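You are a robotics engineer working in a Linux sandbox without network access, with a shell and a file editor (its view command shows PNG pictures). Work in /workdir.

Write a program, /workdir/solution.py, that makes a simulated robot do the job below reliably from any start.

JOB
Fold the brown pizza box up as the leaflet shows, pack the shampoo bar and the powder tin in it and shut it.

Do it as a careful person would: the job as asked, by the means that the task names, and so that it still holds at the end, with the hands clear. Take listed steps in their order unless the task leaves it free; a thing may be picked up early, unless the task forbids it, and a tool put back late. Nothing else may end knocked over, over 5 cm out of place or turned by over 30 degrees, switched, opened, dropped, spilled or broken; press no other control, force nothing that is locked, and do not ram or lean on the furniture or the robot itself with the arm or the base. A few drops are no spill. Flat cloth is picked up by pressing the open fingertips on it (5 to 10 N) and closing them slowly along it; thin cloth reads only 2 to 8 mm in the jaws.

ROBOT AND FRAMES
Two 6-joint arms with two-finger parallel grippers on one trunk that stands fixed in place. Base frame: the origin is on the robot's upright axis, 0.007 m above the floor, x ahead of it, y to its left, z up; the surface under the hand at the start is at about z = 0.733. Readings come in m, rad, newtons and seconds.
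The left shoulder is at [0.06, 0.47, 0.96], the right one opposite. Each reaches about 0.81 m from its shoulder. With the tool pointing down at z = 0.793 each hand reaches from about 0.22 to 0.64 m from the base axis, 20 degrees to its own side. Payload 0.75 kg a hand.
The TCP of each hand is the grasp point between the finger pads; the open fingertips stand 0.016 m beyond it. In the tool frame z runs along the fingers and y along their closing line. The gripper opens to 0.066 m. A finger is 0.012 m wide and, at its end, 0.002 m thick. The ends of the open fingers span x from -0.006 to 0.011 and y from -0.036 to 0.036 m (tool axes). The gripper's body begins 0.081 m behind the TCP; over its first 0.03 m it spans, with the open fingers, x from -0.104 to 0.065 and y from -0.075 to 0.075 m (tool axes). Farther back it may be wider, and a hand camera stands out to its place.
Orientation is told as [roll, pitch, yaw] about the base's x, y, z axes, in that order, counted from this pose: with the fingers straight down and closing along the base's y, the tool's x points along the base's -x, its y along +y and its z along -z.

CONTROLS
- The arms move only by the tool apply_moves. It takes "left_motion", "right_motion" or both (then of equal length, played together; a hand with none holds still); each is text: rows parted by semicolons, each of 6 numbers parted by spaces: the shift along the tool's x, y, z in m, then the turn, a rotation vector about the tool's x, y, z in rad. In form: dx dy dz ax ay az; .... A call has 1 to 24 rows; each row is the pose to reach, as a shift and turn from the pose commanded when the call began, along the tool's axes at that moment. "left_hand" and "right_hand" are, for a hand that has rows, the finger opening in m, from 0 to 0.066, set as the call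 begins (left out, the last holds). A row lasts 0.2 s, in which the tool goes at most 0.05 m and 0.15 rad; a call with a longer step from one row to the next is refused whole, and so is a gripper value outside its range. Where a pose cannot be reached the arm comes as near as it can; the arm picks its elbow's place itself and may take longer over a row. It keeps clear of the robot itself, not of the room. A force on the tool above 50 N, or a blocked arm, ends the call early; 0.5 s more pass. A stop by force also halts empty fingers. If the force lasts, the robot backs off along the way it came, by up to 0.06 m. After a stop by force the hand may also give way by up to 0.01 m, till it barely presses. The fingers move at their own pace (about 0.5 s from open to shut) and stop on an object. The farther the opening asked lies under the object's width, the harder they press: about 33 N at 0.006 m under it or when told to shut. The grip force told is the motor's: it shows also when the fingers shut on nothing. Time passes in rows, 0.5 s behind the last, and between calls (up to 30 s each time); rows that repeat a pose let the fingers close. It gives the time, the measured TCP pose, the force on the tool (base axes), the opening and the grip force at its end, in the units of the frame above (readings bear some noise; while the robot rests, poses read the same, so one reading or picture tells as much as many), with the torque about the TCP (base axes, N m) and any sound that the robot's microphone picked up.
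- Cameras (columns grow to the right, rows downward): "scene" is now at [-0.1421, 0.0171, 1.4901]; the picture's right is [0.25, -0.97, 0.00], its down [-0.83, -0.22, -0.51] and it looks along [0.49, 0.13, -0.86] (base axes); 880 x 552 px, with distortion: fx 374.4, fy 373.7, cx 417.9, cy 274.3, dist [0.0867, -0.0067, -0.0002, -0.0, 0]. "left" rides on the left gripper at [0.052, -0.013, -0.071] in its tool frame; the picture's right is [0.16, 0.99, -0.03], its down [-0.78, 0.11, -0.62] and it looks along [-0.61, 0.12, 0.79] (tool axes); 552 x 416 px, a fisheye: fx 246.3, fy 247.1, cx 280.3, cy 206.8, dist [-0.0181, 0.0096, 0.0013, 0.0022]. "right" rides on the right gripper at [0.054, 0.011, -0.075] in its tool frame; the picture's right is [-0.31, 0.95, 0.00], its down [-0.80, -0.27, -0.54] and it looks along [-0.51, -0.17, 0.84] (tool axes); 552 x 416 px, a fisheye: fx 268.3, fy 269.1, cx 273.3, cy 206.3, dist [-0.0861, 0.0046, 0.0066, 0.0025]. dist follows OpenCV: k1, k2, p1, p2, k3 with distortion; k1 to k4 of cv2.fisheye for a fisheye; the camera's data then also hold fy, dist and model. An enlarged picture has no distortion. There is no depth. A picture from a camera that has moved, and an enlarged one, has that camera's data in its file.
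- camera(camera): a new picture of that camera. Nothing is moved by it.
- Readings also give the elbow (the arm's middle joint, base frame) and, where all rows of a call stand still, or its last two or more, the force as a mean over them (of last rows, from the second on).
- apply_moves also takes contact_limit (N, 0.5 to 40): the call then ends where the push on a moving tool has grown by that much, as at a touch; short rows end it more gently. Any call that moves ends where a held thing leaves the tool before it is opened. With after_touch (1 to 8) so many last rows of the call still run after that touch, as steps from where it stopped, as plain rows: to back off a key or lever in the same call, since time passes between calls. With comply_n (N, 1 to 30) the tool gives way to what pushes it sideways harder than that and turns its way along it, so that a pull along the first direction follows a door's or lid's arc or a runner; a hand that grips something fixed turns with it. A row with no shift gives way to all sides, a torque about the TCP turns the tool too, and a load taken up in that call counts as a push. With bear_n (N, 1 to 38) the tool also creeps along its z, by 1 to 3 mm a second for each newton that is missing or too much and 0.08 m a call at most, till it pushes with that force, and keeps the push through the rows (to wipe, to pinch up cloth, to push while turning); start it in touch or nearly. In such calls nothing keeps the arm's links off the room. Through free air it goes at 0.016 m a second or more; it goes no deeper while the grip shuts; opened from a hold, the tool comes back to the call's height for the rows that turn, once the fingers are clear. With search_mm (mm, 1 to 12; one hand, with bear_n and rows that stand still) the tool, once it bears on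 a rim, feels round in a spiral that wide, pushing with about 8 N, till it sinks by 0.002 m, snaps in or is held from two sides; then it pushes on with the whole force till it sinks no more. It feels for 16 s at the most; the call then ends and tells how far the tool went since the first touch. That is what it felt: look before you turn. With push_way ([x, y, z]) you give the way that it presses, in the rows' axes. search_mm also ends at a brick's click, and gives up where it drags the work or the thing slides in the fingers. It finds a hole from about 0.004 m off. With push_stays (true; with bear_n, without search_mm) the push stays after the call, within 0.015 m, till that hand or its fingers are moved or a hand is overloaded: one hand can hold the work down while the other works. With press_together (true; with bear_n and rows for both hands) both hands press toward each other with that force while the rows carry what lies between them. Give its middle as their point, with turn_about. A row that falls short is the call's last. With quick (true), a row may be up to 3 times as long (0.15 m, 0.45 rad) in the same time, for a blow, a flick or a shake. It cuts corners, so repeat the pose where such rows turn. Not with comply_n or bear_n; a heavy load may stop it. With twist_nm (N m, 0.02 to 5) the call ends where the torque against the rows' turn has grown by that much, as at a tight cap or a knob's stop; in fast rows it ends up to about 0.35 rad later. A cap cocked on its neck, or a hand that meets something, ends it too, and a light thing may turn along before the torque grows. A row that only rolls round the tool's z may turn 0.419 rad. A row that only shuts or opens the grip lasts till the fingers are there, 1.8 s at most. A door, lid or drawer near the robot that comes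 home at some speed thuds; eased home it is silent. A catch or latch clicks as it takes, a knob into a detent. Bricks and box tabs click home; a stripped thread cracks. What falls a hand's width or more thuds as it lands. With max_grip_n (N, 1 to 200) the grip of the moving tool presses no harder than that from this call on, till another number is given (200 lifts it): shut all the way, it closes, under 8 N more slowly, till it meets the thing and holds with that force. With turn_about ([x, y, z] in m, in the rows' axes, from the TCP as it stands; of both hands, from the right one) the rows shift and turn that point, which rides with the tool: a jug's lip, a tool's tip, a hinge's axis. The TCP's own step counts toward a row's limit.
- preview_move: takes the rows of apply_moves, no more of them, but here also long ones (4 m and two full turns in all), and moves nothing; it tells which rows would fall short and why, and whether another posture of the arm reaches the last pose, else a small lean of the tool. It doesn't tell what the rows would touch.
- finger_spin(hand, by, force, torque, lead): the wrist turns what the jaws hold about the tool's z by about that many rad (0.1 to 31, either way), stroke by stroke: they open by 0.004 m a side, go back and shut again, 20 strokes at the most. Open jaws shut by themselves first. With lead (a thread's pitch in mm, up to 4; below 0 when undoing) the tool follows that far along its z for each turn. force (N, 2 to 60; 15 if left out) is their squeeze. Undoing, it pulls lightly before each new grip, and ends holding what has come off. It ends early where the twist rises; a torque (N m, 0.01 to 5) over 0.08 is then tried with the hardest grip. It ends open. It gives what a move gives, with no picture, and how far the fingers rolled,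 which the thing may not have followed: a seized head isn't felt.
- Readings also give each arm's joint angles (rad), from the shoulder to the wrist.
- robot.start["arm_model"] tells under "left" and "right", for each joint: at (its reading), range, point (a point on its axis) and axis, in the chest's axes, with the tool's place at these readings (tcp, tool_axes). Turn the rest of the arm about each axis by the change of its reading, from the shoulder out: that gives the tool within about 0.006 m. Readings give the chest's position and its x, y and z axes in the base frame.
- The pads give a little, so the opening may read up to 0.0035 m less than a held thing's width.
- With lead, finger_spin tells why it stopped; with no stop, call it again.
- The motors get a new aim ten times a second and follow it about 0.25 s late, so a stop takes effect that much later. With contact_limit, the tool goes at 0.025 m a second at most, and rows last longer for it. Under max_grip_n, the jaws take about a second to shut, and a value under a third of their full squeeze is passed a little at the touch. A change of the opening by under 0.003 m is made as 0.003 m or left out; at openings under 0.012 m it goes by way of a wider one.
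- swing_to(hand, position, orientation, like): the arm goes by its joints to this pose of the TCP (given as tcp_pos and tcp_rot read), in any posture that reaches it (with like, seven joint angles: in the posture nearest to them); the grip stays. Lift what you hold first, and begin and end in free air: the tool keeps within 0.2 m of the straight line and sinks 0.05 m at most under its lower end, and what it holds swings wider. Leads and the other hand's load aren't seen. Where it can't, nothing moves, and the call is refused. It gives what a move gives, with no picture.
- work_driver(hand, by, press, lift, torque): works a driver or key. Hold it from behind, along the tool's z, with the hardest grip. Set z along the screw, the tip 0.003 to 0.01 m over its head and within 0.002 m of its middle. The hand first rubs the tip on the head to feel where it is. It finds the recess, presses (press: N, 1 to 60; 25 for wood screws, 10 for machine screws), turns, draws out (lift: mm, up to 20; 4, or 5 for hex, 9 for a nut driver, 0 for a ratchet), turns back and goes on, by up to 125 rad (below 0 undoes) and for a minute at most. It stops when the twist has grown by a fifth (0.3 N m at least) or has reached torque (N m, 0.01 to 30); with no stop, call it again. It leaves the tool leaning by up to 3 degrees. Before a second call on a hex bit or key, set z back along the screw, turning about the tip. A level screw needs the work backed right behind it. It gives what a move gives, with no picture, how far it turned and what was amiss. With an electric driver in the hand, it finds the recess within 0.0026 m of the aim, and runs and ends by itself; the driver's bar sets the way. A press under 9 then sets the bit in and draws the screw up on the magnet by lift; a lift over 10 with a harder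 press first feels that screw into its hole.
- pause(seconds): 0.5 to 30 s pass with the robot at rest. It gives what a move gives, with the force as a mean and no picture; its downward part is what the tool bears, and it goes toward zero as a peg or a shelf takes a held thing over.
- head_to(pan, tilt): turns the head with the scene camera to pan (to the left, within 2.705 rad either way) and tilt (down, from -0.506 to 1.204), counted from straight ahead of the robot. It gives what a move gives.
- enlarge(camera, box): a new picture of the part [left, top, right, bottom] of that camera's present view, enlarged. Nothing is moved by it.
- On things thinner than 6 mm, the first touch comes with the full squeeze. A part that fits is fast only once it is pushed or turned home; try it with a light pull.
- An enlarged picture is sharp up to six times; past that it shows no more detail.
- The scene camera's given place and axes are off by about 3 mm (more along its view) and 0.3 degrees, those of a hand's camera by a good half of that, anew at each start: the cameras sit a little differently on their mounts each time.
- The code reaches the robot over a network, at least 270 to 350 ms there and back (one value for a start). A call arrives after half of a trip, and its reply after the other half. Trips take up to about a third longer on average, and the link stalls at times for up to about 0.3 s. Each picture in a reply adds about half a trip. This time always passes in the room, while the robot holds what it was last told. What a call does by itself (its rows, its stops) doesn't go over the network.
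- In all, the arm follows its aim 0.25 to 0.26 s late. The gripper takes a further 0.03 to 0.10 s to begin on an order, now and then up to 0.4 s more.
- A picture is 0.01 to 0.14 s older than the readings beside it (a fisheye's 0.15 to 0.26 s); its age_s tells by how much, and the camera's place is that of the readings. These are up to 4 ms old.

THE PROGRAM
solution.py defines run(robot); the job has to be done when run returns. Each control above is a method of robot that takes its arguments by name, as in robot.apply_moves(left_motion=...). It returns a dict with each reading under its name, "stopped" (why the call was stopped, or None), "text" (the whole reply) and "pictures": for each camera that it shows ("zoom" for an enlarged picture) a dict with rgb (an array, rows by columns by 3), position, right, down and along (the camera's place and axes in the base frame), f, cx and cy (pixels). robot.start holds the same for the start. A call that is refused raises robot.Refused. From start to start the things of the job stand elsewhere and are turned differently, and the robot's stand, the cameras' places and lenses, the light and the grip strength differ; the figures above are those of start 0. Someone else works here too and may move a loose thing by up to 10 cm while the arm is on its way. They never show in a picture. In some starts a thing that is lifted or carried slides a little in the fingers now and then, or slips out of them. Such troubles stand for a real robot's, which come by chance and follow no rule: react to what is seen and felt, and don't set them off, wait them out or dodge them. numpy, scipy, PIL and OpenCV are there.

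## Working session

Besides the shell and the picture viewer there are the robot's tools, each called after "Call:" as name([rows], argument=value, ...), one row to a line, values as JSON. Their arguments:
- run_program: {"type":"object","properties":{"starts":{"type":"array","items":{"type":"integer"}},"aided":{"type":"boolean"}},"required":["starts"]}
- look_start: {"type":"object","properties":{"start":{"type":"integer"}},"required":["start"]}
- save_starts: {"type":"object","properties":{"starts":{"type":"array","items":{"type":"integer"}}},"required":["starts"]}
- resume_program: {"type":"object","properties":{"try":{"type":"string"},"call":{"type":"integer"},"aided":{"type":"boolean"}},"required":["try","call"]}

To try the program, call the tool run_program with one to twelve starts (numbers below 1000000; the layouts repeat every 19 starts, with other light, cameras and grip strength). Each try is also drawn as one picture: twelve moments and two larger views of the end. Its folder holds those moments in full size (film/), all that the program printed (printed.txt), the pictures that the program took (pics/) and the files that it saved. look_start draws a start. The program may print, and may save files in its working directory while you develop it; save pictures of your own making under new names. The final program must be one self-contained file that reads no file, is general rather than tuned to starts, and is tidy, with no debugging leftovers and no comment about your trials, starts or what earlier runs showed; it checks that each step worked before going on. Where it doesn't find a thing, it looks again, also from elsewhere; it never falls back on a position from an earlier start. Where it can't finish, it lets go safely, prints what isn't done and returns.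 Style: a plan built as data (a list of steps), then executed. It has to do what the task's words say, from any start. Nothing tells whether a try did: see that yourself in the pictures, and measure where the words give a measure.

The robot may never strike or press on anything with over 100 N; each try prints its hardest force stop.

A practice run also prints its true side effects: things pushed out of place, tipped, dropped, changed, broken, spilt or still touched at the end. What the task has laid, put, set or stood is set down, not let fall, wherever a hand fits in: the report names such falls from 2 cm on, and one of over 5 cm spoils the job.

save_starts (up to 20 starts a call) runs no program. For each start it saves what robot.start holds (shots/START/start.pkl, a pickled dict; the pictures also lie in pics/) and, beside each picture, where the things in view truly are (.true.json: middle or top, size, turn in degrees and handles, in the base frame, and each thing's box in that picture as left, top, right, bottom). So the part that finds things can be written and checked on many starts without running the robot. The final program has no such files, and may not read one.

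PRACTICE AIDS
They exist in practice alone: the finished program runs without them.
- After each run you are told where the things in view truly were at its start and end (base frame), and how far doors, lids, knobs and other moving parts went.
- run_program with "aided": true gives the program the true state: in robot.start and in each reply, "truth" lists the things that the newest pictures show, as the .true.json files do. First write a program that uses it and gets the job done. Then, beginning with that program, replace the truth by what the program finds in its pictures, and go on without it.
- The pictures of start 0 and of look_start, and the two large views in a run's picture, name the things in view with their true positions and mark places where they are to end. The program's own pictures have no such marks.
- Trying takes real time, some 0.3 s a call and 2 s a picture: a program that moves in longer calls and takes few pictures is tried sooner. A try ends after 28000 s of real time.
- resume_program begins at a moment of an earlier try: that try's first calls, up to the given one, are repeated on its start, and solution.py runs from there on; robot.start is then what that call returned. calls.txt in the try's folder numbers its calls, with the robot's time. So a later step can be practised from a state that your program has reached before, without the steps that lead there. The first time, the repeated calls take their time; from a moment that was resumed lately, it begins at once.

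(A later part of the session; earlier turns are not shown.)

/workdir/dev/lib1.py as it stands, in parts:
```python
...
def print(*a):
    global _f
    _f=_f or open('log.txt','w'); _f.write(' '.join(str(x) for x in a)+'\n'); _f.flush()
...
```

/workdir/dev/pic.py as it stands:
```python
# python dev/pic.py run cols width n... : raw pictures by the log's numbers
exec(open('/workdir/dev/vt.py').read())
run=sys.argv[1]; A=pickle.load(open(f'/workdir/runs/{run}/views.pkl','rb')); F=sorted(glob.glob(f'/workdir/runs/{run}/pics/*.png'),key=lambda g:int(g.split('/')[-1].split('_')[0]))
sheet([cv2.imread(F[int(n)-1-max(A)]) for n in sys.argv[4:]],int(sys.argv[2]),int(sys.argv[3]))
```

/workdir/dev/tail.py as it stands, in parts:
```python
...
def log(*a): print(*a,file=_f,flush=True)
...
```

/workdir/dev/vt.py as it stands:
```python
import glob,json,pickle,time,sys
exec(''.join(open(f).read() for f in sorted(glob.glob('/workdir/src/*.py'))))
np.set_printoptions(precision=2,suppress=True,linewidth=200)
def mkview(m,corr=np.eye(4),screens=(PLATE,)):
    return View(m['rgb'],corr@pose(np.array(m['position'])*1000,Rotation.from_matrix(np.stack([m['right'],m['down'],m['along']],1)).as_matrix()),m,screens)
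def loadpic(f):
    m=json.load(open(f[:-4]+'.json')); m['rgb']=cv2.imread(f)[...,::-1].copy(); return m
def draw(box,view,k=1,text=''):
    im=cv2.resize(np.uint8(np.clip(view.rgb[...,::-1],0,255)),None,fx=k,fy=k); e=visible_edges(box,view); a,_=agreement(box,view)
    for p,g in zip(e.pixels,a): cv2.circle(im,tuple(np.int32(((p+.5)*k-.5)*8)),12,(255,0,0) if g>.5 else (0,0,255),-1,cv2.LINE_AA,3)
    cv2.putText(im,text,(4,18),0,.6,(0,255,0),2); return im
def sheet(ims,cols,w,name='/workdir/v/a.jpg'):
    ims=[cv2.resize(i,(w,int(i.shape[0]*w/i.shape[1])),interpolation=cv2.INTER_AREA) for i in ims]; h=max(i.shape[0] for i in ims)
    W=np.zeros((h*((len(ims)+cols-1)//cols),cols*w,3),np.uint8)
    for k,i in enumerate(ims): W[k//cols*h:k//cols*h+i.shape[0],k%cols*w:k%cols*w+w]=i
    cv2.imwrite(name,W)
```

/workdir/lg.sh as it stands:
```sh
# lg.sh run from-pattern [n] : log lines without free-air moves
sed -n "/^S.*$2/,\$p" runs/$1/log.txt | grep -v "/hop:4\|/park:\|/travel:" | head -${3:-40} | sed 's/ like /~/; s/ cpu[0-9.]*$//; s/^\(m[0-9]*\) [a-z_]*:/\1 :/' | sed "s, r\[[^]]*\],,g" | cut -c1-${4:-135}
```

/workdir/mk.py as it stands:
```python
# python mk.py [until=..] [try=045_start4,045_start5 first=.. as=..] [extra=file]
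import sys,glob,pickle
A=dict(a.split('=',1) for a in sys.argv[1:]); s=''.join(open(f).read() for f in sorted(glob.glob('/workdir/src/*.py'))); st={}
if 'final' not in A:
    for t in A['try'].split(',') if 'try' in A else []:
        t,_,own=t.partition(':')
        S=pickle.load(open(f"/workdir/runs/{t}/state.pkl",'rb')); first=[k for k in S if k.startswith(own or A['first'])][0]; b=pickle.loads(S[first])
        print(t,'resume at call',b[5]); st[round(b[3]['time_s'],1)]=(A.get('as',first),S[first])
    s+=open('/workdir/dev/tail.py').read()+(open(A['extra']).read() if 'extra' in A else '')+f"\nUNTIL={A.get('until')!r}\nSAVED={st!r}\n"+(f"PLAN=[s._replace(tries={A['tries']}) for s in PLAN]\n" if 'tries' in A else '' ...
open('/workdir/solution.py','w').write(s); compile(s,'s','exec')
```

```bash
cd /workdir && python mk.py final=1; sh lg.sh 094_start112 "roll and lock" 75 190
```

```text
S384 t744 roll and lock the front wall | [ 383. -173.  737.] -177.0 top=1 fs=76 ns=78 ffe=80 nfe=78 fbe=81 nbe=80 fw=42 roll=1
m385 :3/take_side:3 r [-88.7 -13 68.6] e[-0.2 0 0.6] w50.0 F[2 0 3]
m386 :3/take_side:3 r [-89.5 -12.6 68.1] e[-1 0.4 0.1] w50.0 F[-4 -4 2]
L387 pic81 err[-8.8 -1.5 -1. ] ~0.88
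m388 :3/take_side:3 r [-89.6 -13.2 13.1] e[-1.1 -0.2 0.1] w50.0 F[-2 -1 4]
m389 :3/take_side:3 r [-79.4 -14.3 13.3] e[2.1 -1.3 0.3] w1.8 F[-5 -3 1] ns=89 nfe=85 box[387 -174 738 -177]
m390 :3/bring_to_goal:1 r [-79.7 -13.3 13.3] e[3.9 -0.5 0.3] w1.8 F[0 0 2] box[386 -172 738 -176]
m391 :4 r [-78.7 -13.7 12.4] e[2.8 -0.7 -0.6] w1.8 F[2 1 7]
L392 pic82 err[-8.9 -1.3 -0.4] fw 38/41~0.89
m393 :7/turn_over:17 l [-54.7 180.9 115.8] e[0.3 0.6 0.8] w0.0 F[1 -1 3]
m394 :7/turn_over:17 l [-55.4 181.9 115 ] e[-0.4 1.6 -0 ] w0.0 F[-4 5 1]
m395 :7/turn_over:18 l [-54.8 178.5 56.8] e[0.2 -1.8 1.5] w0.0 F[1 0 3]
m396 :7/turn_over:19 l [-53.5 67.4 83.7] e[1.5 0.9 -2.3] w0.0 F[-3 12 3] ffe=92 nfe=90 fw=91 roll=9 top=10
m397 :7/turn_over:20 l [-51.9 47.6 72.8] e[3.1 1.6 -3 ] w0.0 F[-4 16 4] ffe=99 nfe=94 roll=25 top=37 box[387 -174 737 -176]
m398 :7/turn_over:21 l [-51.8 40.3 60.6] e[3.2 -3.5 4.8] w0.0 F[-3 6 8] fs=82 ffe=107 nfe=90 roll=38 top=63
m399 :7/turn_over:21 l [-52.4 39.6 57.2] e[2.6 -4.2 5.4] w0.0 F[-1 -1 8] fs=84 roll=42 top=70
m400 :7/turn_over:25 r [-81.5 -12 15 ] e[4.4 0.5 2 ] w44.5 F[2 2 -2]
m401 :7/turn_over:25 r [-82.6 -13.4 81.4] e[3.3 -0.8 1.4] w44.5 F[0 -1 -5]
m402 :7/turn_over:26 r [84.6 -13.3 65.6] e[-3.9 -0.3 -2.4] w50.5 F[-5 -2 2] ffe=108 roll=43 top=75
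m403 :7/turn_over:26 r [87.1 -9.7 67.7] e[-1.4 3.3 -0.3] w50.5 F[-7 -4 1] fs=86
L404 pic83 err[-9.2 -0.8 -1.3] ~0.87
m405 :7/turn_over:26 r [90.7 -15.1 13.5] e[2.2 -2.1 0.5] w50.5 F[-1 0 3]
m406 :7/turn_over:26 r [85.8 -13.3 13.8] e[4.3 -0.3 0.8] w1.8 F[8 3 -4] fs=90 ffe=90 fw=88 roll=49 top=88 box[392 -170 737 -177]
m407 :7/turn_over:27 r [84.5 -12.9 13.1] e[3 0.1 0.1] w1.8 F[3 2 7]
m408 :7/turn_over:28 l [-49.6 45.7 60.2] e[5.4 0.1 -2.9] w0.0 F[3 -4 -3] fw=90 roll=38 top=71
m409 :7/turn_over:29 l [-49.9 45.8 53.8] e[5.1 2 -2 ] w0.0 F[-3 9 5] fw=88 roll=45 top=84
m410 :7/turn_over:29 l [-52.6 44 43.6] e[2.4 0.2 -2.2] w0.0 F[-1 1 6] roll=54 top=97
m411 :10/leave_wall:1 r [82.5 -13.9 11.7] e[1 -0.9 -1.3] w44.5 F[-1 0 -5] roll=52 top=96 box[392 -151 737 -180]
m412 :10/leave_wall:2 r [82.7 -14 79.3] e[1.2 -1 -0.7] w44.5 F[0 -1 -4]
m414 :13/hop:5 r [46.5 10.1 78.7] e[1.5 0.1 -1.3] w53.5 F[-8 -5 1] top=96 box[392 -150 737 180]
L415 pic84 err[-8.6 -1.8 -0.9] ~0.95
m416 :15 r [43.7 71.9 76.8] e[-1.3 0.9 -3.2] w53.5 F[-8 -8 1] fw=88 top=95
m417 :16 r [52.1 77.7 65.4] e[7.1 6.7 23.4] w53.5 F[-9 -10 7] top=95
m418 :19/ease_off:2 r [55.2 83 88.9] e[3.1 5.3 19.5] w53.5 F[-22 -22 9]
m419 :19/open_wide:1 r [55.4 82 79.6] e[3.4 4.4 10.1] w65.9 F[-8 -8 7]
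m420 :19/draw_back:1 r [44.5 67.1 119.1] e[-0.7 -1.2 -23.7] w65.9 F[9 9 -1]
m421 :19/rise:1 r [33.4 57.3 173 ] e[-1.4 -0.2 -27 ] w65.9 F[0 1 -3]
m422 :19/unwind:8 r [-83.1 -348.8 291.1] e[-4.9 -1.3 4.4] w65.9 F[5 0 2]
m423 :19/settle:4 r [-83.4 -347 286.6] e[-5.2 0.4 -0 ] w65.9 F[-3 -1 -4]
m424 :19/ease_off:2 l [-59.8 17.9 46.7] e[3 -0.2 -2.1] w0.0 F[0 0 -4] fs=88 fw=82 roll=47 top=87
m425 :19/open_wide:1 l [-60.4 16.5 51 ] e[2.4 -1.6 2.2] w65.5 F[-1 3 -2] fs=78 ns=78 ffe=80 nfe=79 fw=51 roll=28 top=56 box[349 -175 737 135]
m426 :19/draw_back:1 l [-80.7 37.1 113.1] e[1.8 -1.8 -1.7] w65.5 F[3 -10 -2]
m427 :19/rise:1 l [-80.9 38.8 195.4] e[1.7 -0.1 -4.6] w65.5 F[0 0 -4]
m428 :19/unwind:8 l [-92.4 650.2 279.9] e[0.7 -2.3 -6.8] w65.5 F[-4 -1 -4]
m429 :19/settle:4 l [-92.4 650.5 279.7] e[0.6 -1.9 -7 ] w65.5 F[-5 0 -3]
m430 :3/take_side:3 r [-87.5 -18.6 68.7] e[1 -5.6 0.7] w50.0 F[1 2 4]
m431 :3/take_side:3 r [-87.4 -19.1 66.6] e[1.1 -6.1 -1.4] w50.0 F[-3 -4 1]
m438 :19/ease_off:2 r [-485.3 -570.6 74.1] e[1.3 0.8 3.1] w50.0 F[1 1 -4]
m439 :19/open_wide:1 r [-485.2 -570.6 74.1] e[1.4 0.8 3.1] w65.9 F[1 0 -4]
m440 :19/draw_back:1 r [-493.4 -588.7 144.6] e[-0.1 0.1 2.2] w65.9 F[0 0 -4]
m441 :19/rise:1 r [-493.7 -589.8 201.3] e[-0.4 -1 1.3] w65.9 F[0 0 -4]
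m442 :19/unwind:8 r [-598.5 -886 281.8] e[-1.6 1.3 -4.8] w65.9 F[-6 2 -5]
m443 :19/settle:4 r [-598.3 -885.1 281.8] e[-1.4 2.2 -4.9] w65.9 F[-6 0 -3]
m444 :19/settle:4 l [-252.1 51.5 287.1] e[-0.1 0.1 0.5] w65.5 F[-5 0 -3]
m445 :3/take_side:3 r [-372.6 -281.8 84.6] e[1.7 -0.3 16.6] w50.0 F[-14 -27 7]
m446 :3/take_side:3 r [-370.5 -284.4 73.5] e[3.8 -2.9 5.5] w50.0 F[-8 -14 5]
m453 :19/ease_off:2 r [-367.3 -300.2 90 ] e[4.9 2.8 19 ] w50.0 F[-6 -14 8]
m454 :19/open_wide:1 r [-368.2 -300.8 91.8] e[4 2.2 20.8] w65.9 F[-13 -28 7]
m455 :19/draw_back:1 r [-370.7 -324.8 127.3] e[1.5 -3.1 -15 ] w65.9 F[7 15 0]
m456 :19/rise:1 r [-378.1 -331.1 184.4] e[2.5 -1.9 -15.6] w65.9 F[-1 1 -4]
m457 :19/unwind:8 r [-595.2 -907.2 280.6] e[1.1 1 -6.1] w65.9 F[-5 2 -3]
m458 :19/settle:4 r [-593.8 -906.1 281.6] e[2.4 2.1 -5.1] w65.9 F[-4 2 -4]
m459 :19/settle:4 l [-249.2 29.2 286.9] e[0 -0.5 0.3] w65.5 F[-5 0 -4]
m460 :3/take_side:3 r [-385.2 -302.5 53.5] e[-5.4 -7.3 -14.5] w50.0 F[-8 -16 3]
m461 :3/take_side:3 r [-383.5 -299.4 58.2] e[-3.8 -4.1 -9.8] w50.0 F[-7 -14 2]
m468 :19/ease_off:2 r [-380.3 -302.8 75.6] e[0.1 2.4 4.6] w50.0 F[2 3 2]
m469 :19/open_wide:1 r [-380.8 -304 71.9] e[-0.4 1.2 0.9] w65.9 F[4 7 2]
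m470 :19/draw_back:1 r [-375.6 -328.8 137.4] e[4.3 -4.9 -4.9] w65.9 F[8 16 0]
m471 :19/rise:1 r [-385.3 -335.8 194.3] e[2.4 -4.2 -5.7] w65.9 F[0 0 -3]
m472 :19/unwind:8 r [-579.8 -926.5 278.5] e[-0.8 -2.3 -8.2] w65.9 F[-4 1 -4]
m473 :19/settle:4 r [-579.1 -925.6 278.6] e[-0.2 -1.5 -8 ] w65.9 F[-4 -1 -4]
m474 :19/settle:4 l [-259.6 23.4 286.5] e[-0.1 0 -0.1] w65.5 F[-5 1 -3]
m475 :25/_run_code:23 r [-579.8 -924.3 286.7] e[-0.9 -0.1 0 ] w65.9 F[-4 0 -4]
m476 :25/_run_code:23 l [-259.5 22.7 286.9] e[-0 -0.7 0.3] w65.5 F[-4 1 -3]
S476 t913 end | [ 349. -175.  737.] 135.0 top=56 fs=78 ns=78 ffe=80 nfe=79 fbe=81 nbe=80 fw=51 roll=28 cpu 53
```

```bash
cd /workdir && sh lg.sh 094_start115 "roll and lock" 50 190
```

```text
S398 t756 roll and lock the front wall | [ 368. -222.  747.] 168.0 top=1 fs=76 ns=77 ffe=80 nfe=78 fbe=81 nbe=80 fw=40 roll=1
m399 :3/take_side:3 r [-87.2 -14.5 69.9] e[1.3 -1.5 1.9] w50.5 F[1 1 2]
m400 :3/take_side:3 r [-86.8 -15.2 69.8] e[1.7 -2.2 1.8] w50.5 F[-4 -4 0]
L401 pic80 err[1.9 2.9 0. ] ~0.94
m402 :3/take_side:3 r [-89.4 -12.8 13.2] e[-0.9 0.2 0.2] w50.5 F[2 0 2]
m403 :3/take_side:3 r [-81.7 -12.6 12.4] e[-0.2 0.4 -0.6] w1.9 F[-4 -3 2] ns=90 nfe=86 box[369 -220 748 168]
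m404 :3/bring_to_goal:1 r [-83.2 -13.2 12.2] e[1 -0.6 -0.8] w1.9 F[0 0 0] box[367 -219 748 169]
m405 :4 r [-81.5 -13.6 12.1] e[0 -0.6 -0.9] w1.9 F[1 -1 4]
L406 pic81 err[1.4 2.8 0.2] fw 36/38~0.91
m407 :7/turn_over:17 l [-53.4 184.7 116.2] e[1.6 2.8 1.2] w0.0 F[1 -2 3]
m408 :7/turn_over:17 l [-55.5 182.8 115.4] e[-0.5 0.8 0.4] w0.0 F[-5 7 1]
m409 :7/turn_over:18 l [-54.9 182.1 54.8] e[0.1 0.2 1.3] w0.0 F[0 -2 3]
m410 :7/turn_over:19 l [-51.2 71.9 85.6] e[3.8 5.3 -0.4] w0.0 F[-3 13 2] ffe=91 nfe=90 fw=90 roll=5 top=5
m411 :7/turn_over:20 l [-49.1 52 74.4] e[5.9 5.9 -1.4] w0.0 F[-3 16 3] ffe=96 roll=21 top=29
m412 :7/turn_over:21 l [-49.4 44.6 64.3] e[5.6 0.8 8.5] w0.0 F[-2 7 7] fs=79 ffe=102 roll=33 top=53
m413 :7/turn_over:21 l [-49.1 46.2 57.6] e[5.9 2.4 5.8] w0.0 F[2 -3 9] fs=83 fw=85 roll=42 top=71
m414 :7/turn_over:25 r [-83 -11.7 14 ] e[-1.5 1.6 1 ] w44.3 F[-1 0 -4] ns=86
m415 :7/turn_over:25 r [-82.9 -10.8 81.3] e[-1.4 2.5 1.3] w44.3 F[-1 -1 -5]
m416 :7/turn_over:26 r [85.9 -13.3 64.8] e[-2.6 -0.3 -3.2] w50.5 F[-1 -1 2] roll=44 top=76
m417 :7/turn_over:26 r [83.8 -10.4 64.5] e[-4.7 2.6 -3.5] w50.5 F[-7 -3 2]
L418 pic82 err[1.3 2.7 0.1] ~0.93
m419 :7/turn_over:26 r [90.1 -9.4 15.7] e[1.6 3.6 2.7] w50.5 F[2 1 3] fs=85
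m420 :7/turn_over:26 r [84.2 -9.4 15.4] e[2.7 3.6 2.4] w1.9 F[7 3 -4] fs=90 ns=90 ffe=89 fw=78 roll=52 top=93 box[369 -220 747 169]
m421 :7/turn_over:27 r [83.9 -9.7 15.3] e[2.4 3.3 2.3] w1.9 F[-2 1 7]
m422 :7/turn_over:28 l [-47.3 51.6 61.6] e[7.7 6 -1.5] w0.0 F[5 -14 -1] ns=84 nfe=88 fw=80 roll=39 top=73
m423 :7/turn_over:29 l [-47.1 50.6 56.8] e[7.9 6.8 1 ] w0.0 F[-2 7 6] ns=86 roll=44 top=82
m424 :7/turn_over:29 l [-47.1 50.5 49.8] e[7.9 6.7 4 ] w0.0 F[1 0 8] ns=90 fw=78 roll=52 top=96
m425 :10/leave_wall:1 r [84 -10.2 14.1] e[2.5 2.8 1.1] w44.3 F[1 0 -4]
m426 :10/leave_wall:2 r [81.6 -11.5 81.4] e[0.1 1.5 1.4] w44.3 F[-2 0 -5]
m428 :13/hop:5 r [47 11 79.8] e[2 1 -0.2] w54.3 F[-7 -5 1] top=96
L429 pic83 err[1.6 2.3 0.1] ~0.97
m430 :15 r [46 70 78.2] e[1 -1 -1.8] w54.3 F[-9 -7 0] top=96
m431 :16 r [47.4 70.6 44.6] e[2.4 -0.4 2.6] w54.5 F[2 1 5] top=95
m432 :17 r [46.5 69.3 42.4] e[1.5 7.3 9.4] w34.8 F[8 8 4] fw=80 roll=59 top=78 box[367 -220 747 170]
m433 :18 r [49.6 65.3 35.3] e[4.6 2.3 9.3] w33.8 F[5 4 2] fw=86 roll=65 top=84 box[368 -219 747 168]
m434 :19 l [-50.5 61 68.6] e[1.5 3 -3.4] w0.0 F[5 -13 -4] top=85
m435 :20 l [-50 61.1 47.6] e[2 3.1 0.6] w0.0 F[0 -1 2] top=85
m436 :22 l [-55.6 69.8 30.2] e[-3.6 11.8 -16.8] w0.0 F[2 -5 14] roll=67 top=88 box[352 -201 747 153]
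m437 :23 r [49.8 69.3 29.7] e[4.8 3.3 18.7] w25.4 F[0 0 14] fw=88 roll=78 top=93
m438 :24 r [50.3 71.9 29.5] e[5.3 2.9 18.5] w22.1 F[-8 -7 24] roll=80 top=94 box[353 -199 747 153]
m439 :25 l [-54 71 29.2] e[-2 13 -17.8] w0.0 F[-1 2 0] top=94
m440 :26 r [52.2 79.4 27.9] e[7.2 6.4 14.9] w10.8 F[-5 -4 15] roll=90 top=73 box[357 -199 748 157]
m441 :29 r [52.1 79.2 23.3] e[7.1 6.2 11.3] w11.9 F[6 6 15] top=81 HEARD click, click
m442 :30 l [-55.6 71.1 30 ] e[-3.6 13.1 -17 ] w0.0 F[5 -16 21] top=81
m443 :33/leave_wall:1 r [44.6 78.8 21.4] e[-0.4 5.8 9.4] w43.2 F[-6 -2 1] top=82 box[347 -199 747 149]
m444 :33/leave_wall:2 r [48.8 70 78.3] e[3.8 -3 -1.7] w43.5 F[0 0 -4] top=82
m445 :34 l [-55.7 76.2 27.5] e[-3.7 18.2 -19.5] w0.0 F[1 1 27] top=82 box[346 -199 750 148]
m446 :19/ease_off:2 r [48.3 69.6 81.3] e[3.3 -3.4 -1.7] w43.5 F[0 1 -4]
m447 :19/open_wide:1 r [50.4 71.9 84.3] e[5.4 -1.1 1.3] w65.6 F[8 6 -2]
m448 :19/draw_back:1 r [58 71.5 153.6] e[0.9 -1.5 -2.9] w65.6 F[0 -1 -4]
```

```bash
cd /workdir && cat > dev/jump.py <<'E'
import re,glob,sys,numpy as np
# unexpected box motions per call
for r in sys.argv[1:]:
  for f in sorted(glob.glob(f'/workdir/runs/{r}_*/log.txt')):
    last=None; out=[]; step=''
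    for l in open(f):
        if l.startswith('S'): step=l.split('|')[0].split(' ',2)[2]
        m=re.search(r'box\[([^]]*)\]',l)
        if not m: continue
        c=np.array(m[1].split(),float)
        if last is not None and not re.search('bring_to_goal|raise_back|tow',l) and not step.startswith(('raise the back','raise the far','raise the near','raise the front')):
            d=c-last; d[3]=(d[3]+180)%360-180
            if np.hypot(*d[:2])>9 or abs(d[3])>5: out.append(f"{step[:14]}|{' '.join(l.split()[:3])}{d[[0,1,3]].astype(int)}")
        last=c
    if out: print(f.split('/')[-2],'; '.join(out))
E
python dev/jump.py 087 092 094 | cut -c1-420; python dev/pic.py 094_start112 3 520 82 83 84 85 86 87
```

```text
087_start38 crease the far|m135 <lambda>:0/slide_box:9 r[-41 -76  34]; crease the nea|m232 <lambda>:0/slide_box:9 r[-24  -8   5]; fold the far f|m267 <lambda>:0/slide_box:9 r[-52   2  10]; fold the near |m438 <lambda>:0/slide_box:9 r[  9 130   4]; fold the far w|m474 <lambda>:0/slide_box:9 r[-14   1  -1]; shut the lid |m667 tuck_flap:39 l[-10  10   1]
087_start40 crease the far|m146 <lambda>:0/slide_box:9 r[  32 -108   21]; fold the far f|m367 <lambda>:0/slide_box:9 r[-38  -5   0]; roll and lock |m499 lock_front:22 l[-11   6  -9]; roll and lock |m517 lock_front:26 r[ 22 -11  13]; fold the near |m552 <lambda>:0/slide_box:9 r[  6 126   1]; fold the far w|m588 <lambda>:0/slide_box:9 r[-14   4  -1]
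087_start41 crease the far|m158 <lambda>:0/slide_box:9 r[113  -1  15]; crease the nea|m380 <lambda>:0/slide_box:9 r[-17 -29   0]; fold the far f|m415 <lambda>:0/slide_box:9 r[-18  21   0]; roll and lock |m547 lock_front:22 l[-9  9 -8]; fold the far w|m615 <lambda>:0/slide_box:9 r[-10  14   0]; crease the far|m677 <lambda>:0/slide_box:9 r[ 3 -6  6]; shut the lid |m881 tuck_flap:39 l[-7 11  0]; shut the lid |m882 tuck_
087_start44 crease the far|m160 <lambda>:0/slide_box:9 r[ 42 -47  10]; crease the nea|m255 <lambda>:0/slide_box:9 r[-28 -10   2]; fold the far f|m290 <lambda>:0/slide_box:9 r[-40   0   0]; fold the near |m463 <lambda>:0/slide_box:9 r[  3 129   1]; fold the far w|m499 <lambda>:0/slide_box:9 r[-6 23  6]; shut the lid |m721 tuck_flap:39 l[-10   9   1]
087_start45 crease the far|m137 <lambda>:0/slide_box:9 r[ 69 -14 -22]; crease the nea|m232 <lambda>:0/slide_box:9 r[-19  -6   4]; fold the far f|m270 <lambda>:0/slide_box:9 r[-57 -12  10]; fold the near |m469 <lambda>:0/slide_box:9 r[  4 124   2]; fold the far w|m504 <lambda>:0/slide_box:9 r[-10   8  -4]
087_start47 crease the far|m162 <lambda>:0/slide_box:9 r[   4 -109   24]; crease the nea|m290 <lambda>:0/slide_box:9 r[-35 -10   3]; fold the far f|m325 <lambda>:0/slide_box:9 r[-39  12   1]; roll and lock |m457 lock_front:22 l[-12   7 -11]; roll and lock |m466 lock_front:33/leave_wall:1 r[-7 -1 -7]; fold the near |m500 <lambda>:0/slide_box:9 r[  9 120   1]; fold the far w|m535 <lambda>:0/slide_box:9 r[-13  43   3]; 
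087_start52 crease the far|m134 <lambda>:0/slide_box:9 r[ 1 -9  4]; crease the nea|m242 <lambda>:0/slide_box:9 r[  0 -23  -5]; fold the far f|m277 <lambda>:0/slide_box:9 r[-56  11   4]; fold the near |m453 <lambda>:0/slide_box:9 r[  2 131   0]
087_start54 crease the far|m149 <lambda>:0/slide_box:9 r[ 30 -32   5]; crease the nea|m246 <lambda>:0/slide_box:9 r[-29  -9   1]; fold the far f|m281 <lambda>:0/slide_box:9 r[-40  -2   1]; fold the near |m454 <lambda>:0/slide_box:9 r[  7 124   1]; fold the far w|m489 <lambda>:0/slide_box:9 r[-15   3  -1]
087_start58 crease the far|m134 <lambda>:0/slide_box:9 r[62 10 13]; crease the nea|m281 <lambda>:0/slide_box:9 r[ -7 -10  -2]; fold the far f|m316 <lambda>:0/slide_box:9 r[-65   8  17]; fold the far w|m521 <lambda>:0/slide_box:9 r[-6 -8 -6]
087_start74 crease the far|m147 <lambda>:0/slide_box:9 r[ 21  60 -15]; crease the nea|m253 <lambda>:0/slide_box:9 r[-38  -4   4]; fold the far f|m288 <lambda>:0/slide_box:9 r[-52 -10   5]; fold the near |m458 <lambda>:0/slide_box:9 r[ 6 51  2]; fold the far w|m493 <lambda>:0/slide_box:9 r[-11  -7  -2]
087_start75 crease the far|m162 <lambda>:0/slide_box:9 r[ 68 -67  -3]; crease the nea|m255 <lambda>:0/slide_box:9 r[ -2 -21  -2]; fold the far f|m290 <lambda>:0/slide_box:9 r[-53  12   4]; fold the near |m470 <lambda>:0/slide_box:9 r[  6 127   1]; fold the far w|m506 <lambda>:0/slide_box:9 r[-7 27  5]
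087_start76 crease the far|m137 <lambda>:0/slide_box:9 r[-17 -72  34]; fold the far f|m242 <lambda>:0/slide_box:9 r[-54  -6   9]; fold the near |m418 <lambda>:0/slide_box:9 r[ 11 122   5]; fold the far w|m454 <lambda>:0/slide_box:9 r[-17   3   0]
092_start42 crease the far|m139 <lambda>:0/slide_box:9 r[ 80 -28   9]; crease the nea|m237 <lambda>:0/slide_box:9 r[-28 -14   2]; fold the far f|m272 <lambda>:0/slide_box:9 r[-42  -4   1]; roll and lock |m404 lock_front:22 l[-13   8 -10]; fold the near |m443 <lambda>:0/slide_box:9 r[  5 128   1]
092_start43 crease the far|m137 <lambda>:0/slide_box:9 r[ 47 -71 -11]; crease the nea|m234 <lambda>:0/slide_box:9 r[-23  -5   1]; fold the far f|m271 <lambda>:0/slide_box:9 r[-42   3   1]; fold the near |m443 <lambda>:0/slide_box:9 r[  0 128   1]; shut the lid |m665 tuck_flap:39 l[-7  9  0]
092_start46 crease the far|m149 <lambda>:0/slide_box:9 r[ 24  86 -22]; crease the nea|m244 <lambda>:0/slide_box:9 r[-25   3   6]; fold the far f|m279 <lambda>:0/slide_box:9 r[-26 -19   3]; fold the near |m452 <lambda>:0/slide_box:9 r[-6 91  2]; fold the far w|m488 <lambda>:0/slide_box:9 r[-8 11 -2]
092_start48 crease the far|m147 <lambda>:0/slide_box:9 r[ -29 -101   46]; fold the far f|m272 <lambda>:0/slide_box:9 r[-50 -13   3]; fold the near |m445 <lambda>:0/slide_box:9 r[  1 127   1]; fold the far w|m480 <lambda>:0/slide_box:9 r[-13   0  -2]
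092_start49 crease the far|m145 <lambda>:0/slide_box:9 r[59 26 -3]; crease the nea|m243 <lambda>:0/slide_box:9 r[-18  -3   2]; fold the far f|m278 <lambda>:0/slide_box:9 r[-27  -4  -5]; fold the near |m459 <lambda>:0/slide_box:9 r[12 99  1]; fold the near |m468 <lambda>:0/slide_box:9 r[-8  7  1]; fold the far w|m503 <lambda>:0/slide_box:9 r[-23  -2  -2]
092_start50 crease the far|m159 <lambda>:0/slide_box:9 r[42 12 15]; crease the nea|m254 <lambda>:0/slide_box:9 r[-19  -4  -1]; fold the far f|m289 <lambda>:0/slide_box:9 r[-37   3   0]; fold the near |m464 <lambda>:0/slide_box:9 r[ 5 71  1]; fold the far w|m499 <lambda>:0/slide_box:9 r[-13  -1   0]
092_start51 crease the far|m135 <lambda>:0/slide_box:9 r[ 26 -55   9]; crease the nea|m230 <lambda>:0/slide_box:9 r[  3 -16  -5]; fold the far f|m265 <lambda>:0/slide_box:9 r[-54  22  10]; fold the near |m440 <lambda>:0/slide_box:9 r[  7 127   2]; fold the far w|m476 <lambda>:0/slide_box:9 r[-13  -2  -3]
092_start53 crease the far|m149 <lambda>:0/slide_box:9 r[ 30 -65  20]; crease the nea|m244 <lambda>:0/slide_box:9 r[-30  -9   2]; fold the far f|m279 <lambda>:0/slide_box:9 r[-43  -4   0]; fold the near |m450 <lambda>:0/slide_box:9 r[  6 128   2]; fold the far w|m486 <lambda>:0/slide_box:9 r[-10   1  -1]
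092_start55 crease the far|m161 <lambda>:0/slide_box:9 r[ 13  55 -17]; crease the nea|m267 <lambda>:0/slide_box:9 r[-35  -5   2]; fold the far f|m302 <lambda>:0/slide_box:9 r[-50  -3   1]; fold the near |m474 <lambda>:0/slide_box:9 r[-3 48  1]; fold the far w|m509 <lambda>:0/slide_box:9 r[-10  -9  -5]; shut the lid |m702 tuck_flap:39 l[-11   7   0]
092_start60 crease the far|m137 <lambda>:0/slide_box:9 r[50 10 15]; crease the nea|m235 <lambda>:0/slide_box:9 r[-19 -11   2]; fold the far f|m270 <lambda>:0/slide_box:9 r[-24   0  -4]; fold the near |m442 <lambda>:0/slide_box:9 r[ 7 15  3]; fold the far w|m477 <lambda>:0/slide_box:9 r[-19   7  -3]
092_start64 crease the far|m137 <lambda>:0/slide_box:9 r[ 94 -15 -31]; crease the nea|m235 <lambda>:0/slide_box:9 r[-41   0   4]; fold the far f|m270 <lambda>:0/slide_box:9 r[-60 -41  12]; fold the near |m440 <lambda>:0/slide_box:9 r[ -1 128   8]
092_start77 crease the far|m187 <lambda>:0/slide_box:9 r[108 -17  15]; crease the nea|m280 <lambda>:0/slide_box:9 r[-20   2   2]; fold the far f|m317 <lambda>:0/slide_box:9 r[-51   1  13]; roll and lock |m448 lock_front:22 l[-11   9 -10]; roll and lock |m464 lock_front:26 r[16 -9  9]; fold the near |m499 <lambda>:0/slide_box:9 r[  7 -10   1]; fold the far w|m534 <lambda>:0/slide_box:9 r[-18  22  -2]
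094_start105 crease the far|m163 <lambda>:0/slide_box:9 r[ -44 -100   47]; fold the far f|m289 <lambda>:0/slide_box:9 r[-48 -11   4]; roll and lock |m421 lock_front:22 l[-10   5  -8]; fold the near |m460 <lambda>:0/slide_box:9 r[  3 128   0]; fold the far w|m495 <lambda>:0/slide_box:9 r[-14  -2   0]; shut the lid |m689 tuck_flap:39 l[-8 10  0]
094_start109 crease the far|m145 <lambda>:0/slide_box:9 r[  2 -10   4]; crease the nea|m251 <lambda>:0/slide_box:9 r[-36   1   3]; fold the far f|m286 <lambda>:0/slide_box:9 r[-39   2   1]; fold the near |m459 <lambda>:0/slide_box:9 r[  7 126   2]; fold the far w|m494 <lambda>:0/slide_box:9 r[-3 24  5]; shut the lid |m689 tuck_flap:39 l[-11   8   1]
094_start110 crease the far|m160 <lambda>:0/slide_box:9 r[ 43 -73  19]; crease the nea|m255 <lambda>:0/slide_box:9 r[-24  -7   1]; fold the far f|m290 <lambda>:0/slide_box:9 r[-43   1   1]; fold the near |m460 <lambda>:0/slide_box:9 r[  6 127   1]; fold the far w|m496 <lambda>:0/slide_box:9 r[-14  -1   0]; shut the lid |m690 tuck_flap:39 l[-10   9  -1]
094_start112 crease the far|m148 <lambda>:0/slide_box:9 r[-11  42 -11]; crease the nea|m256 <lambda>:0/slide_box:9 r[-38  -8   3]; fold the far f|m291 <lambda>:0/slide_box:9 r[-40  10  -3]; roll and lock |m411 roll_front:10/leave_wall:1 r[ 0 19 -3]; roll and lock |m425 let_go:19/open_wide:1 l[-43 -25 -45]
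094_start113 crease the far|m149 <lambda>:0/slide_box:9 r[ 73 -74  -5]; crease the nea|m249 <lambda>:0/slide_box:9 r[-31 -12   2]; fold the far f|m284 <lambda>:0/slide_box:9 r[-35   1  -1]; fold the near |m462 <lambda>:0/slide_box:9 r[  7 125   2]; fold the far w|m498 <lambda>:0/slide_box:9 r[-15   3  -1]
094_start114 crease the far|m135 <lambda>:0/slide_box:9 r[-33 -70  37]; crease the nea|m243 <lambda>:0/slide_box:9 r[-37 -10   3]; fold the far f|m278 <lambda>:0/slide_box:9 r[-52   3   9]; roll and lock |m410 lock_front:22 l[-12   9 -12]; fold the near |m449 <lambda>:0/slide_box:9 r[  9 130   4]; fold the far w|m485 <lambda>:0/slide_box:9 r[-15  -3  -1]; shut the lid |m679 tuck_flap:39 l[-9  9  0]; shut the lid |m68
094_start115 crease the far|m174 <lambda>:0/slide_box:9 r[105 -17   7]; crease the nea|m269 <lambda>:0/slide_box:9 r[-17  -2   2]; fold the far f|m304 <lambda>:0/slide_box:9 r[-72   1  13]; roll and lock |m436 lock_front:22 l[-16  18 -15]; roll and lock |m443 lock_front:33/leave_wall:1 r[-10   0  -8]; roll and lock |m453 let_go:19/open_wide:1 l[-14  44 -18]; roll and lock |m454 let_go:19/draw_back:1 l[-11  19   0]; f
094_start116 crease the far|m149 <lambda>:0/slide_box:9 r[ 43 -99  25]; fold the far f|m275 <lambda>:0/slide_box:9 r[-51  -8   3]; fold the near |m448 <lambda>:0/slide_box:9 r[  1 129   2]
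094_start117 crease the far|m144 <lambda>:0/slide_box:9 r[50  0 19]; crease the nea|m241 <lambda>:0/slide_box:9 r[-23 -12   4]; fold the far f|m276 <lambda>:0/slide_box:9 r[-18   2  -3]; fold the near |m451 <lambda>:0/slide_box:9 r[10 17  3]; fold the far w|m486 <lambda>:0/slide_box:9 r[-15   8  -6]; shut the lid |m676 tuck_flap:39 l[-7  7  1]
094_start118 crease the far|m137 <lambda>:0/slide_box:9 r[ 80 -24   9]; fold the far f|m257 <lambda>:0/slide_box:9 r[-41 -12   2]; fold the near |m433 <lambda>:0/slide_box:9 r[ 10 126   1]; fold the far w|m468 <lambda>:0/slide_box:9 r[-3  9  5]
```

View /workdir/v/a.jpg

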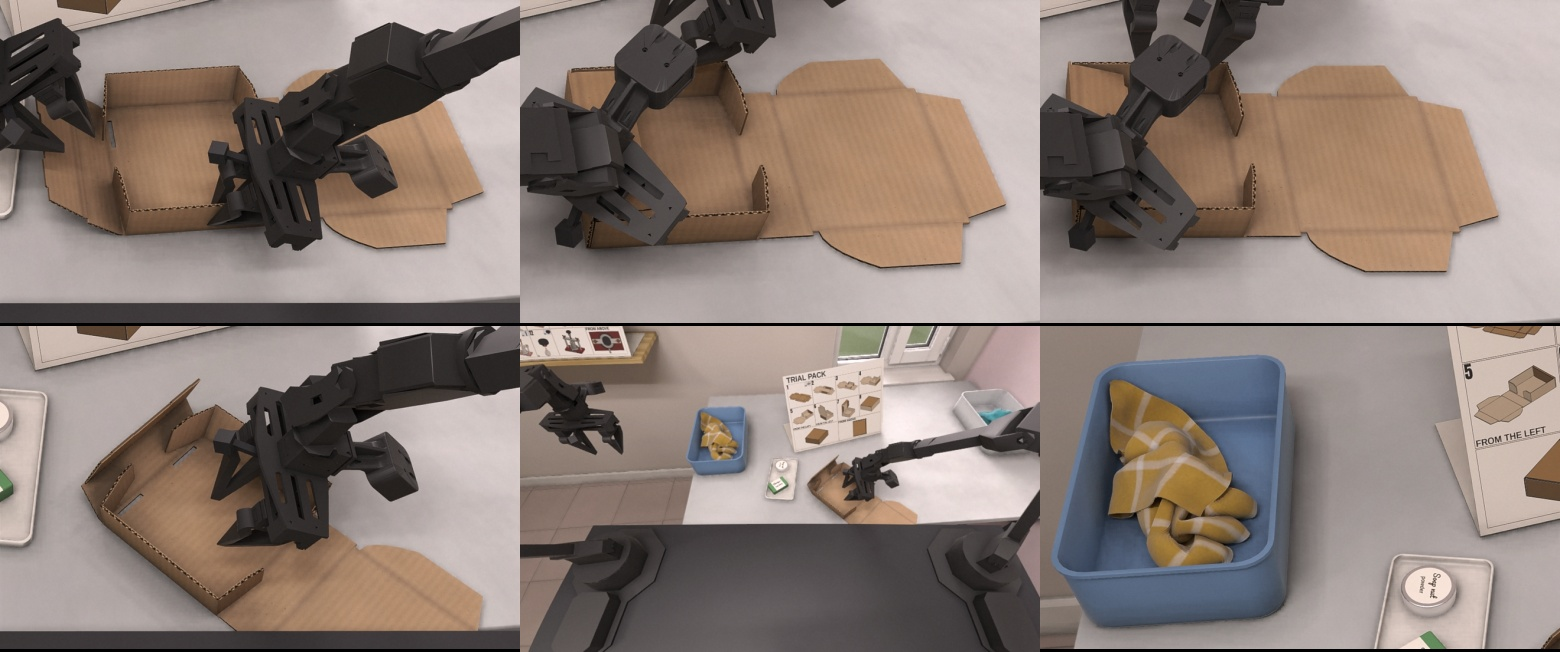

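```bash
cd /workdir && cat > dev/lf.py <<'E'
import re,glob,sys,numpy as np
def P(l):
    g=lambda p:(lambda m:np.array(m[1].split(),float) if m else None)(re.search(p+r'\[([^]]*)\]',l))
    return g(' [lr] '),g(' e'),g(' F')
for r in sys.argv[1:]:
  for f in sorted(glob.glob(f'/workdir/runs/{r}_*/log.txt')):
    st={}; out=[]; seen=set(); box=np.zeros(4); n=0; clicks=''
    for l in open(f):
        st.update({k:int(v) for k,v in re.findall(r' (fw|roll|top)=(-?\d+)',l)})
        m=re.search(r'box\[([^]]*)\]',l); old=box
        if m: box=np.array(m[1].split(),float)
        m=re.match(r'm\d+ lock_front:(\d+) ',l)
        if not m: continue
        k=int(m[1]); n+=1
        if 'click' in l: clicks+=f' click@{k}/{n}'
        if k in seen: continue
        seen.add(k); p,e,F=P(l)
        if len(seen)==2: out.append(f"fw{st['fw']} t{st['top']} r{st['roll']} ez{e[2]:.0f}")
        if len(seen)==4: out.append(f"R y{p[1]:.0f} z{p[2]:.0f} fw{st['fw']} t{st['top']} i{2*st['roll']-st['top']} sl{st['fw']+2*st['roll']-180}")
        if len(seen)==6: out.append(f"L y{p[1]:.0f} z{p[2]:.0f}")
        if len(seen)==7: out.append(f"y{p[1]:.0f} z{p[2]:.0f} sl{st['fw']+2*st['roll']-180} yaw{(box[3]-old[3]+180)%360-180:.0f}")
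    print(f.split('/')[-2],' | '.join(out),clicks)
E
python dev/lf.py 087 092 094; sh lg.sh 094_start116 "roll and lock" 48 150 | tail -22
```

```text
087_start38 fw82 t94 r52 ez0 | R y68 z35 fw89 t96 i30 sl35 | L y58 z46 | y60 z43 sl41 yaw0  click@30/13
087_start40 fw84 t94 r52 ez3 | R y67 z33 fw89 t97 i33 sl39 | L y56 z48 | y65 z32 sl43 yaw-9  click@26/24
087_start41 fw84 t94 r52 ez8 | R y65 z37 fw86 t88 i40 sl34 | L y61 z44 | y66 z34 sl36 yaw-8  click@29/13
087_start44 fw81 t94 r52 ez1 | R y67 z33 fw89 t96 i34 sl39 | L y58 z47 | y60 z44 sl43 yaw0  click@30/14
087_start45 fw85 t90 r58 ez-3 | R y70 z35 fw87 t98 i30 sl35 | L y58 z47 | y62 z40 sl41 yaw0  click@30/13
087_start47 fw86 t97 r53 ez-1 | R y69 z35 fw88 t98 i28 sl34 | L y57 z48 | y66 z31 sl38 yaw-11  click@29/13
087_start52 fw82 t94 r53 ez0 | R y67 z32 fw88 t93 i37 sl38 | L y57 z48 | y60 z42 sl42 yaw0  click@29/17
087_start54 fw83 t94 r53 ez0 | R y68 z34 fw90 t98 i28 sl36 | L y56 z46 | y58 z43 sl42 yaw0  click@30/14
087_start58 fw78 t92 r53 ez1 | R y67 z32 fw87 t88 i46 sl41 | L y56 z48 | y59 z48 sl43 yaw0  click@29/12
087_start74 fw83 t94 r52 ez1 | R y68 z36 fw88 t94 i32 sl34 | L y57 z48 | y59 z44 sl42 yaw0  click@29/12
087_start75 fw84 t93 r52 ez0 | R y68 z34 fw89 t94 i34 sl37 | L y60 z45 | y61 z44 sl41 yaw0  click@30/23
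087_start76 fw85 t94 r52 ez1 | R y69 z36 fw89 t94 i30 sl33 | L y60 z46 | y61 z43 sl41 yaw0  click@30/18
092_start42 fw85 t94 r53 ez0 | R y68 z34 fw88 t97 i31 sl36 | L y56 z47 | y63 z31 sl36 yaw-10  click@30/13
092_start43 fw85 t94 r53 ez0 | R y69 z34 fw91 t98 i30 sl39 | L y58 z45 | y59 z43 sl43 yaw0  click@30/14
092_start46 fw87 t98 r55 ez6 | R y69 z37 fw87 t98 i32 sl37 | L y57 z44 | y58 z43 sl41 yaw0  click@30/14
092_start48 fw85 t95 r53 ez1 | R y68 z35 fw87 t97 i31 sl35 | L y58 z46 | y60 z43 sl41 yaw0  click@30/14
092_start49 fw86 t95 r52 ez-0 | R y72 z38 fw86 t98 i26 sl30 | L y57 z47 | y60 z41 sl42 yaw0  click@30/23
092_start50 fw84 t94 r52 ez1 | R y70 z35 fw91 t98 i30 sl39 | L y57 z47 | y59 z44 sl43 yaw0  click@29/17
092_start51 fw83 t94 r53 ez0 | R y69 z33 fw88 t97 i31 sl36 | L y58 z45 | y59 z43 sl42 yaw0  click@30/18
092_start53 fw83 t94 r52 ez2 | R y68 z36 fw88 t94 i32 sl34 | L y58 z47 | y59 z42 sl42 yaw0  click@29/12
092_start55 fw84 t94 r53 ez1 | R y65 z35 fw90 t98 i30 sl38 | L y55 z46 | y58 z42 sl42 yaw0  click@30/14
092_start60 fw84 t95 r52 ez1 | R y68 z34 fw88 t98 i30 sl36 | L y57 z46 | y60 z41 sl40 yaw0  click@29/13
092_start64 fw81 t94 r52 ez1 | R y67 z33 fw88 t95 i35 sl38 | L y58 z47 | y60 z44 sl42 yaw-2  click@29/12
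092_start77 fw86 t95 r53 ez0 | R y67 z34 fw88 t98 i28 sl34 | L y57 z44 | y62 z33 sl40 yaw-10  click@23/20
094_start105 fw82 t92 r54 ez1 | R y67 z37 fw87 t89 i37 sl33 | L y57 z47 | y64 z34 sl43 yaw-8  click@26/11
094_start109 fw85 t94 r52 ez-0 | R y69 z32 fw90 t98 i32 sl40 | L y57 z47 | y59 z44 sl40 yaw0  click@30/14
094_start110 fw80 t94 r52 ez2 | R y72 z39 fw84 t79 i49 sl32 | L y59 z46 | y61 z42 sl43 yaw-2  click@29/12
094_start112 fw88 t95 r52 ez23 
094_start113 fw84 t94 r53 ez2 | R y69 z40 fw85 t86 i38 sl29 | L y59 z45 | y60 z42 sl43 yaw0  click@30/19
094_start114 fw84 t94 r53 ez-2 | R y64 z32 fw90 t98 i30 sl38 | L y58 z45 | y66 z32 sl42 yaw-12  click@29/12
094_start115 fw78 t95 r52 ez3 | R y65 z35 fw86 t84 i46 sl36 | L y61 z48 | y70 z30 sl40 yaw-15  click@29/12
094_start116 fw81 t92 r53 ez1 | R y65 z32 fw88 t94 i40 sl42 | L y57 z48 | y62 z38 sl42 yaw-4  click@29/13
094_start117 fw87 t98 r54 ez1 | R y72 z40 fw87 t98 i30 sl35 | L y56 z46 | y60 z39 sl41 yaw0  click@29/17
094_start118 fw85 t94 r54 ez-1 | R y69 z34 fw89 t96 i32 sl37 | L y56 z47 | y59 z41 sl41 yaw0  click@30/18
m395 :7/turn_over:29 l [-49 46 46.5] e[6 2.2 0.6] w0.0 F[0 0 8] ns=90 roll=53 top=92
m396 :10/leave_wall:1 r [82.4 -12.5 11.2] e[0.9 0.5 -1.8] w44.4 F[0 0 -4]
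m397 :10/leave_wall:2 r [83.5 -12.4 77.6] e[2 0.6 -2.4] w44.4 F[0 0 -3]
m399 :13/hop:5 r [45.7 9.3 79.1] e[0.7 -0.7 -0.9] w54.5 F[-8 -6 0] top=92
L400 pic81 err[-1.1  1.4 -0. ] ~0.95
m401 :15 r [45.5 74.9 76.5] e[0.5 3.9 -3.5] w54.5 F[-11 -12 0] top=92
m402 :16 r [45.7 73.9 42.8] e[0.7 2.9 0.8] w54.5 F[0 2 4] top=92
m403 :17 r [46 70.1 41.3] e[1 8.1 8.3] w33.6 F[6 10 1] roll=59 top=83 box[384 -172 741 -175]
m404 :18 r [49.1 65.1 31.8] e[4.1 2.1 5.8] w32.5 F[8 8 1] fw=88 roll=67 top=94
m405 :19 l [-53.2 56.6 69.6] e[-1.2 -1.4 -2.4] w0.0 F[4 -11 -3] top=94 box[384 -172 741 -177]
m406 :20 l [-51.2 56.7 47.5] e[0.8 -1.3 0.5] w0.0 F[1 -1 2] top=94
m407 :22 l [-53.4 62.1 37.9] e[-1.4 4.1 -9.1] w0.0 F[2 -6 14] top=97 box[379 -169 741 179]
m408 :23 r [50.8 67.4 22.3] e[5.8 1.4 11.3] w27.3 F[-4 -3 1] roll=76 top=97 box[377 -168 741 178] STOP stopped in row 4 (right hand): the held thing l
m409 :23/renew_push:4 l [-54.3 63.4 37.1] e[-2.3 5.4 -9.9] w0.0 F[2 -6 14] top=97
m410 :23 r [50.1 68.2 20.5] e[5.1 2.2 9.5] w27.3 F[8 7 2] top=97
m411 :24 r [50 68.8 20.6] e[5 -0.2 9.6] w22.9 F[-8 -8 11] roll=80 top=95 box[375 -168 741 177]
m412 :25 l [-55.7 63.1 36.9] e[-3.7 5.1 -10.1] w0.0 F[2 -4 0] top=95
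m413 :26 r [49.3 75.5 20.5] e[4.3 2.5 7.5] w8.7 F[-8 -7 5] fs=88 fw=90 roll=90 top=73 box[376 -168 742 179]
m414 :29 r [48.8 75.4 19.6] e[3.8 2.4 7.6] w9.3 F[8 7 8] top=80 HEARD click, click
m415 :30 l [-56.6 62.8 39 ] e[-4.6 4.8 -8 ] w0.0 F[5 -13 21] top=84
m416 :33/leave_wall:1 r [49.3 74.6 21.5] e[4.3 1.6 9.5] w44.4 F[-3 -3 -1] top=91
m417 :33/leave_wall:2 r [44.9 71.4 81.7] e[-0.1 -1.6 1.7] w44.4 F[0 -1 -4] top=92
```

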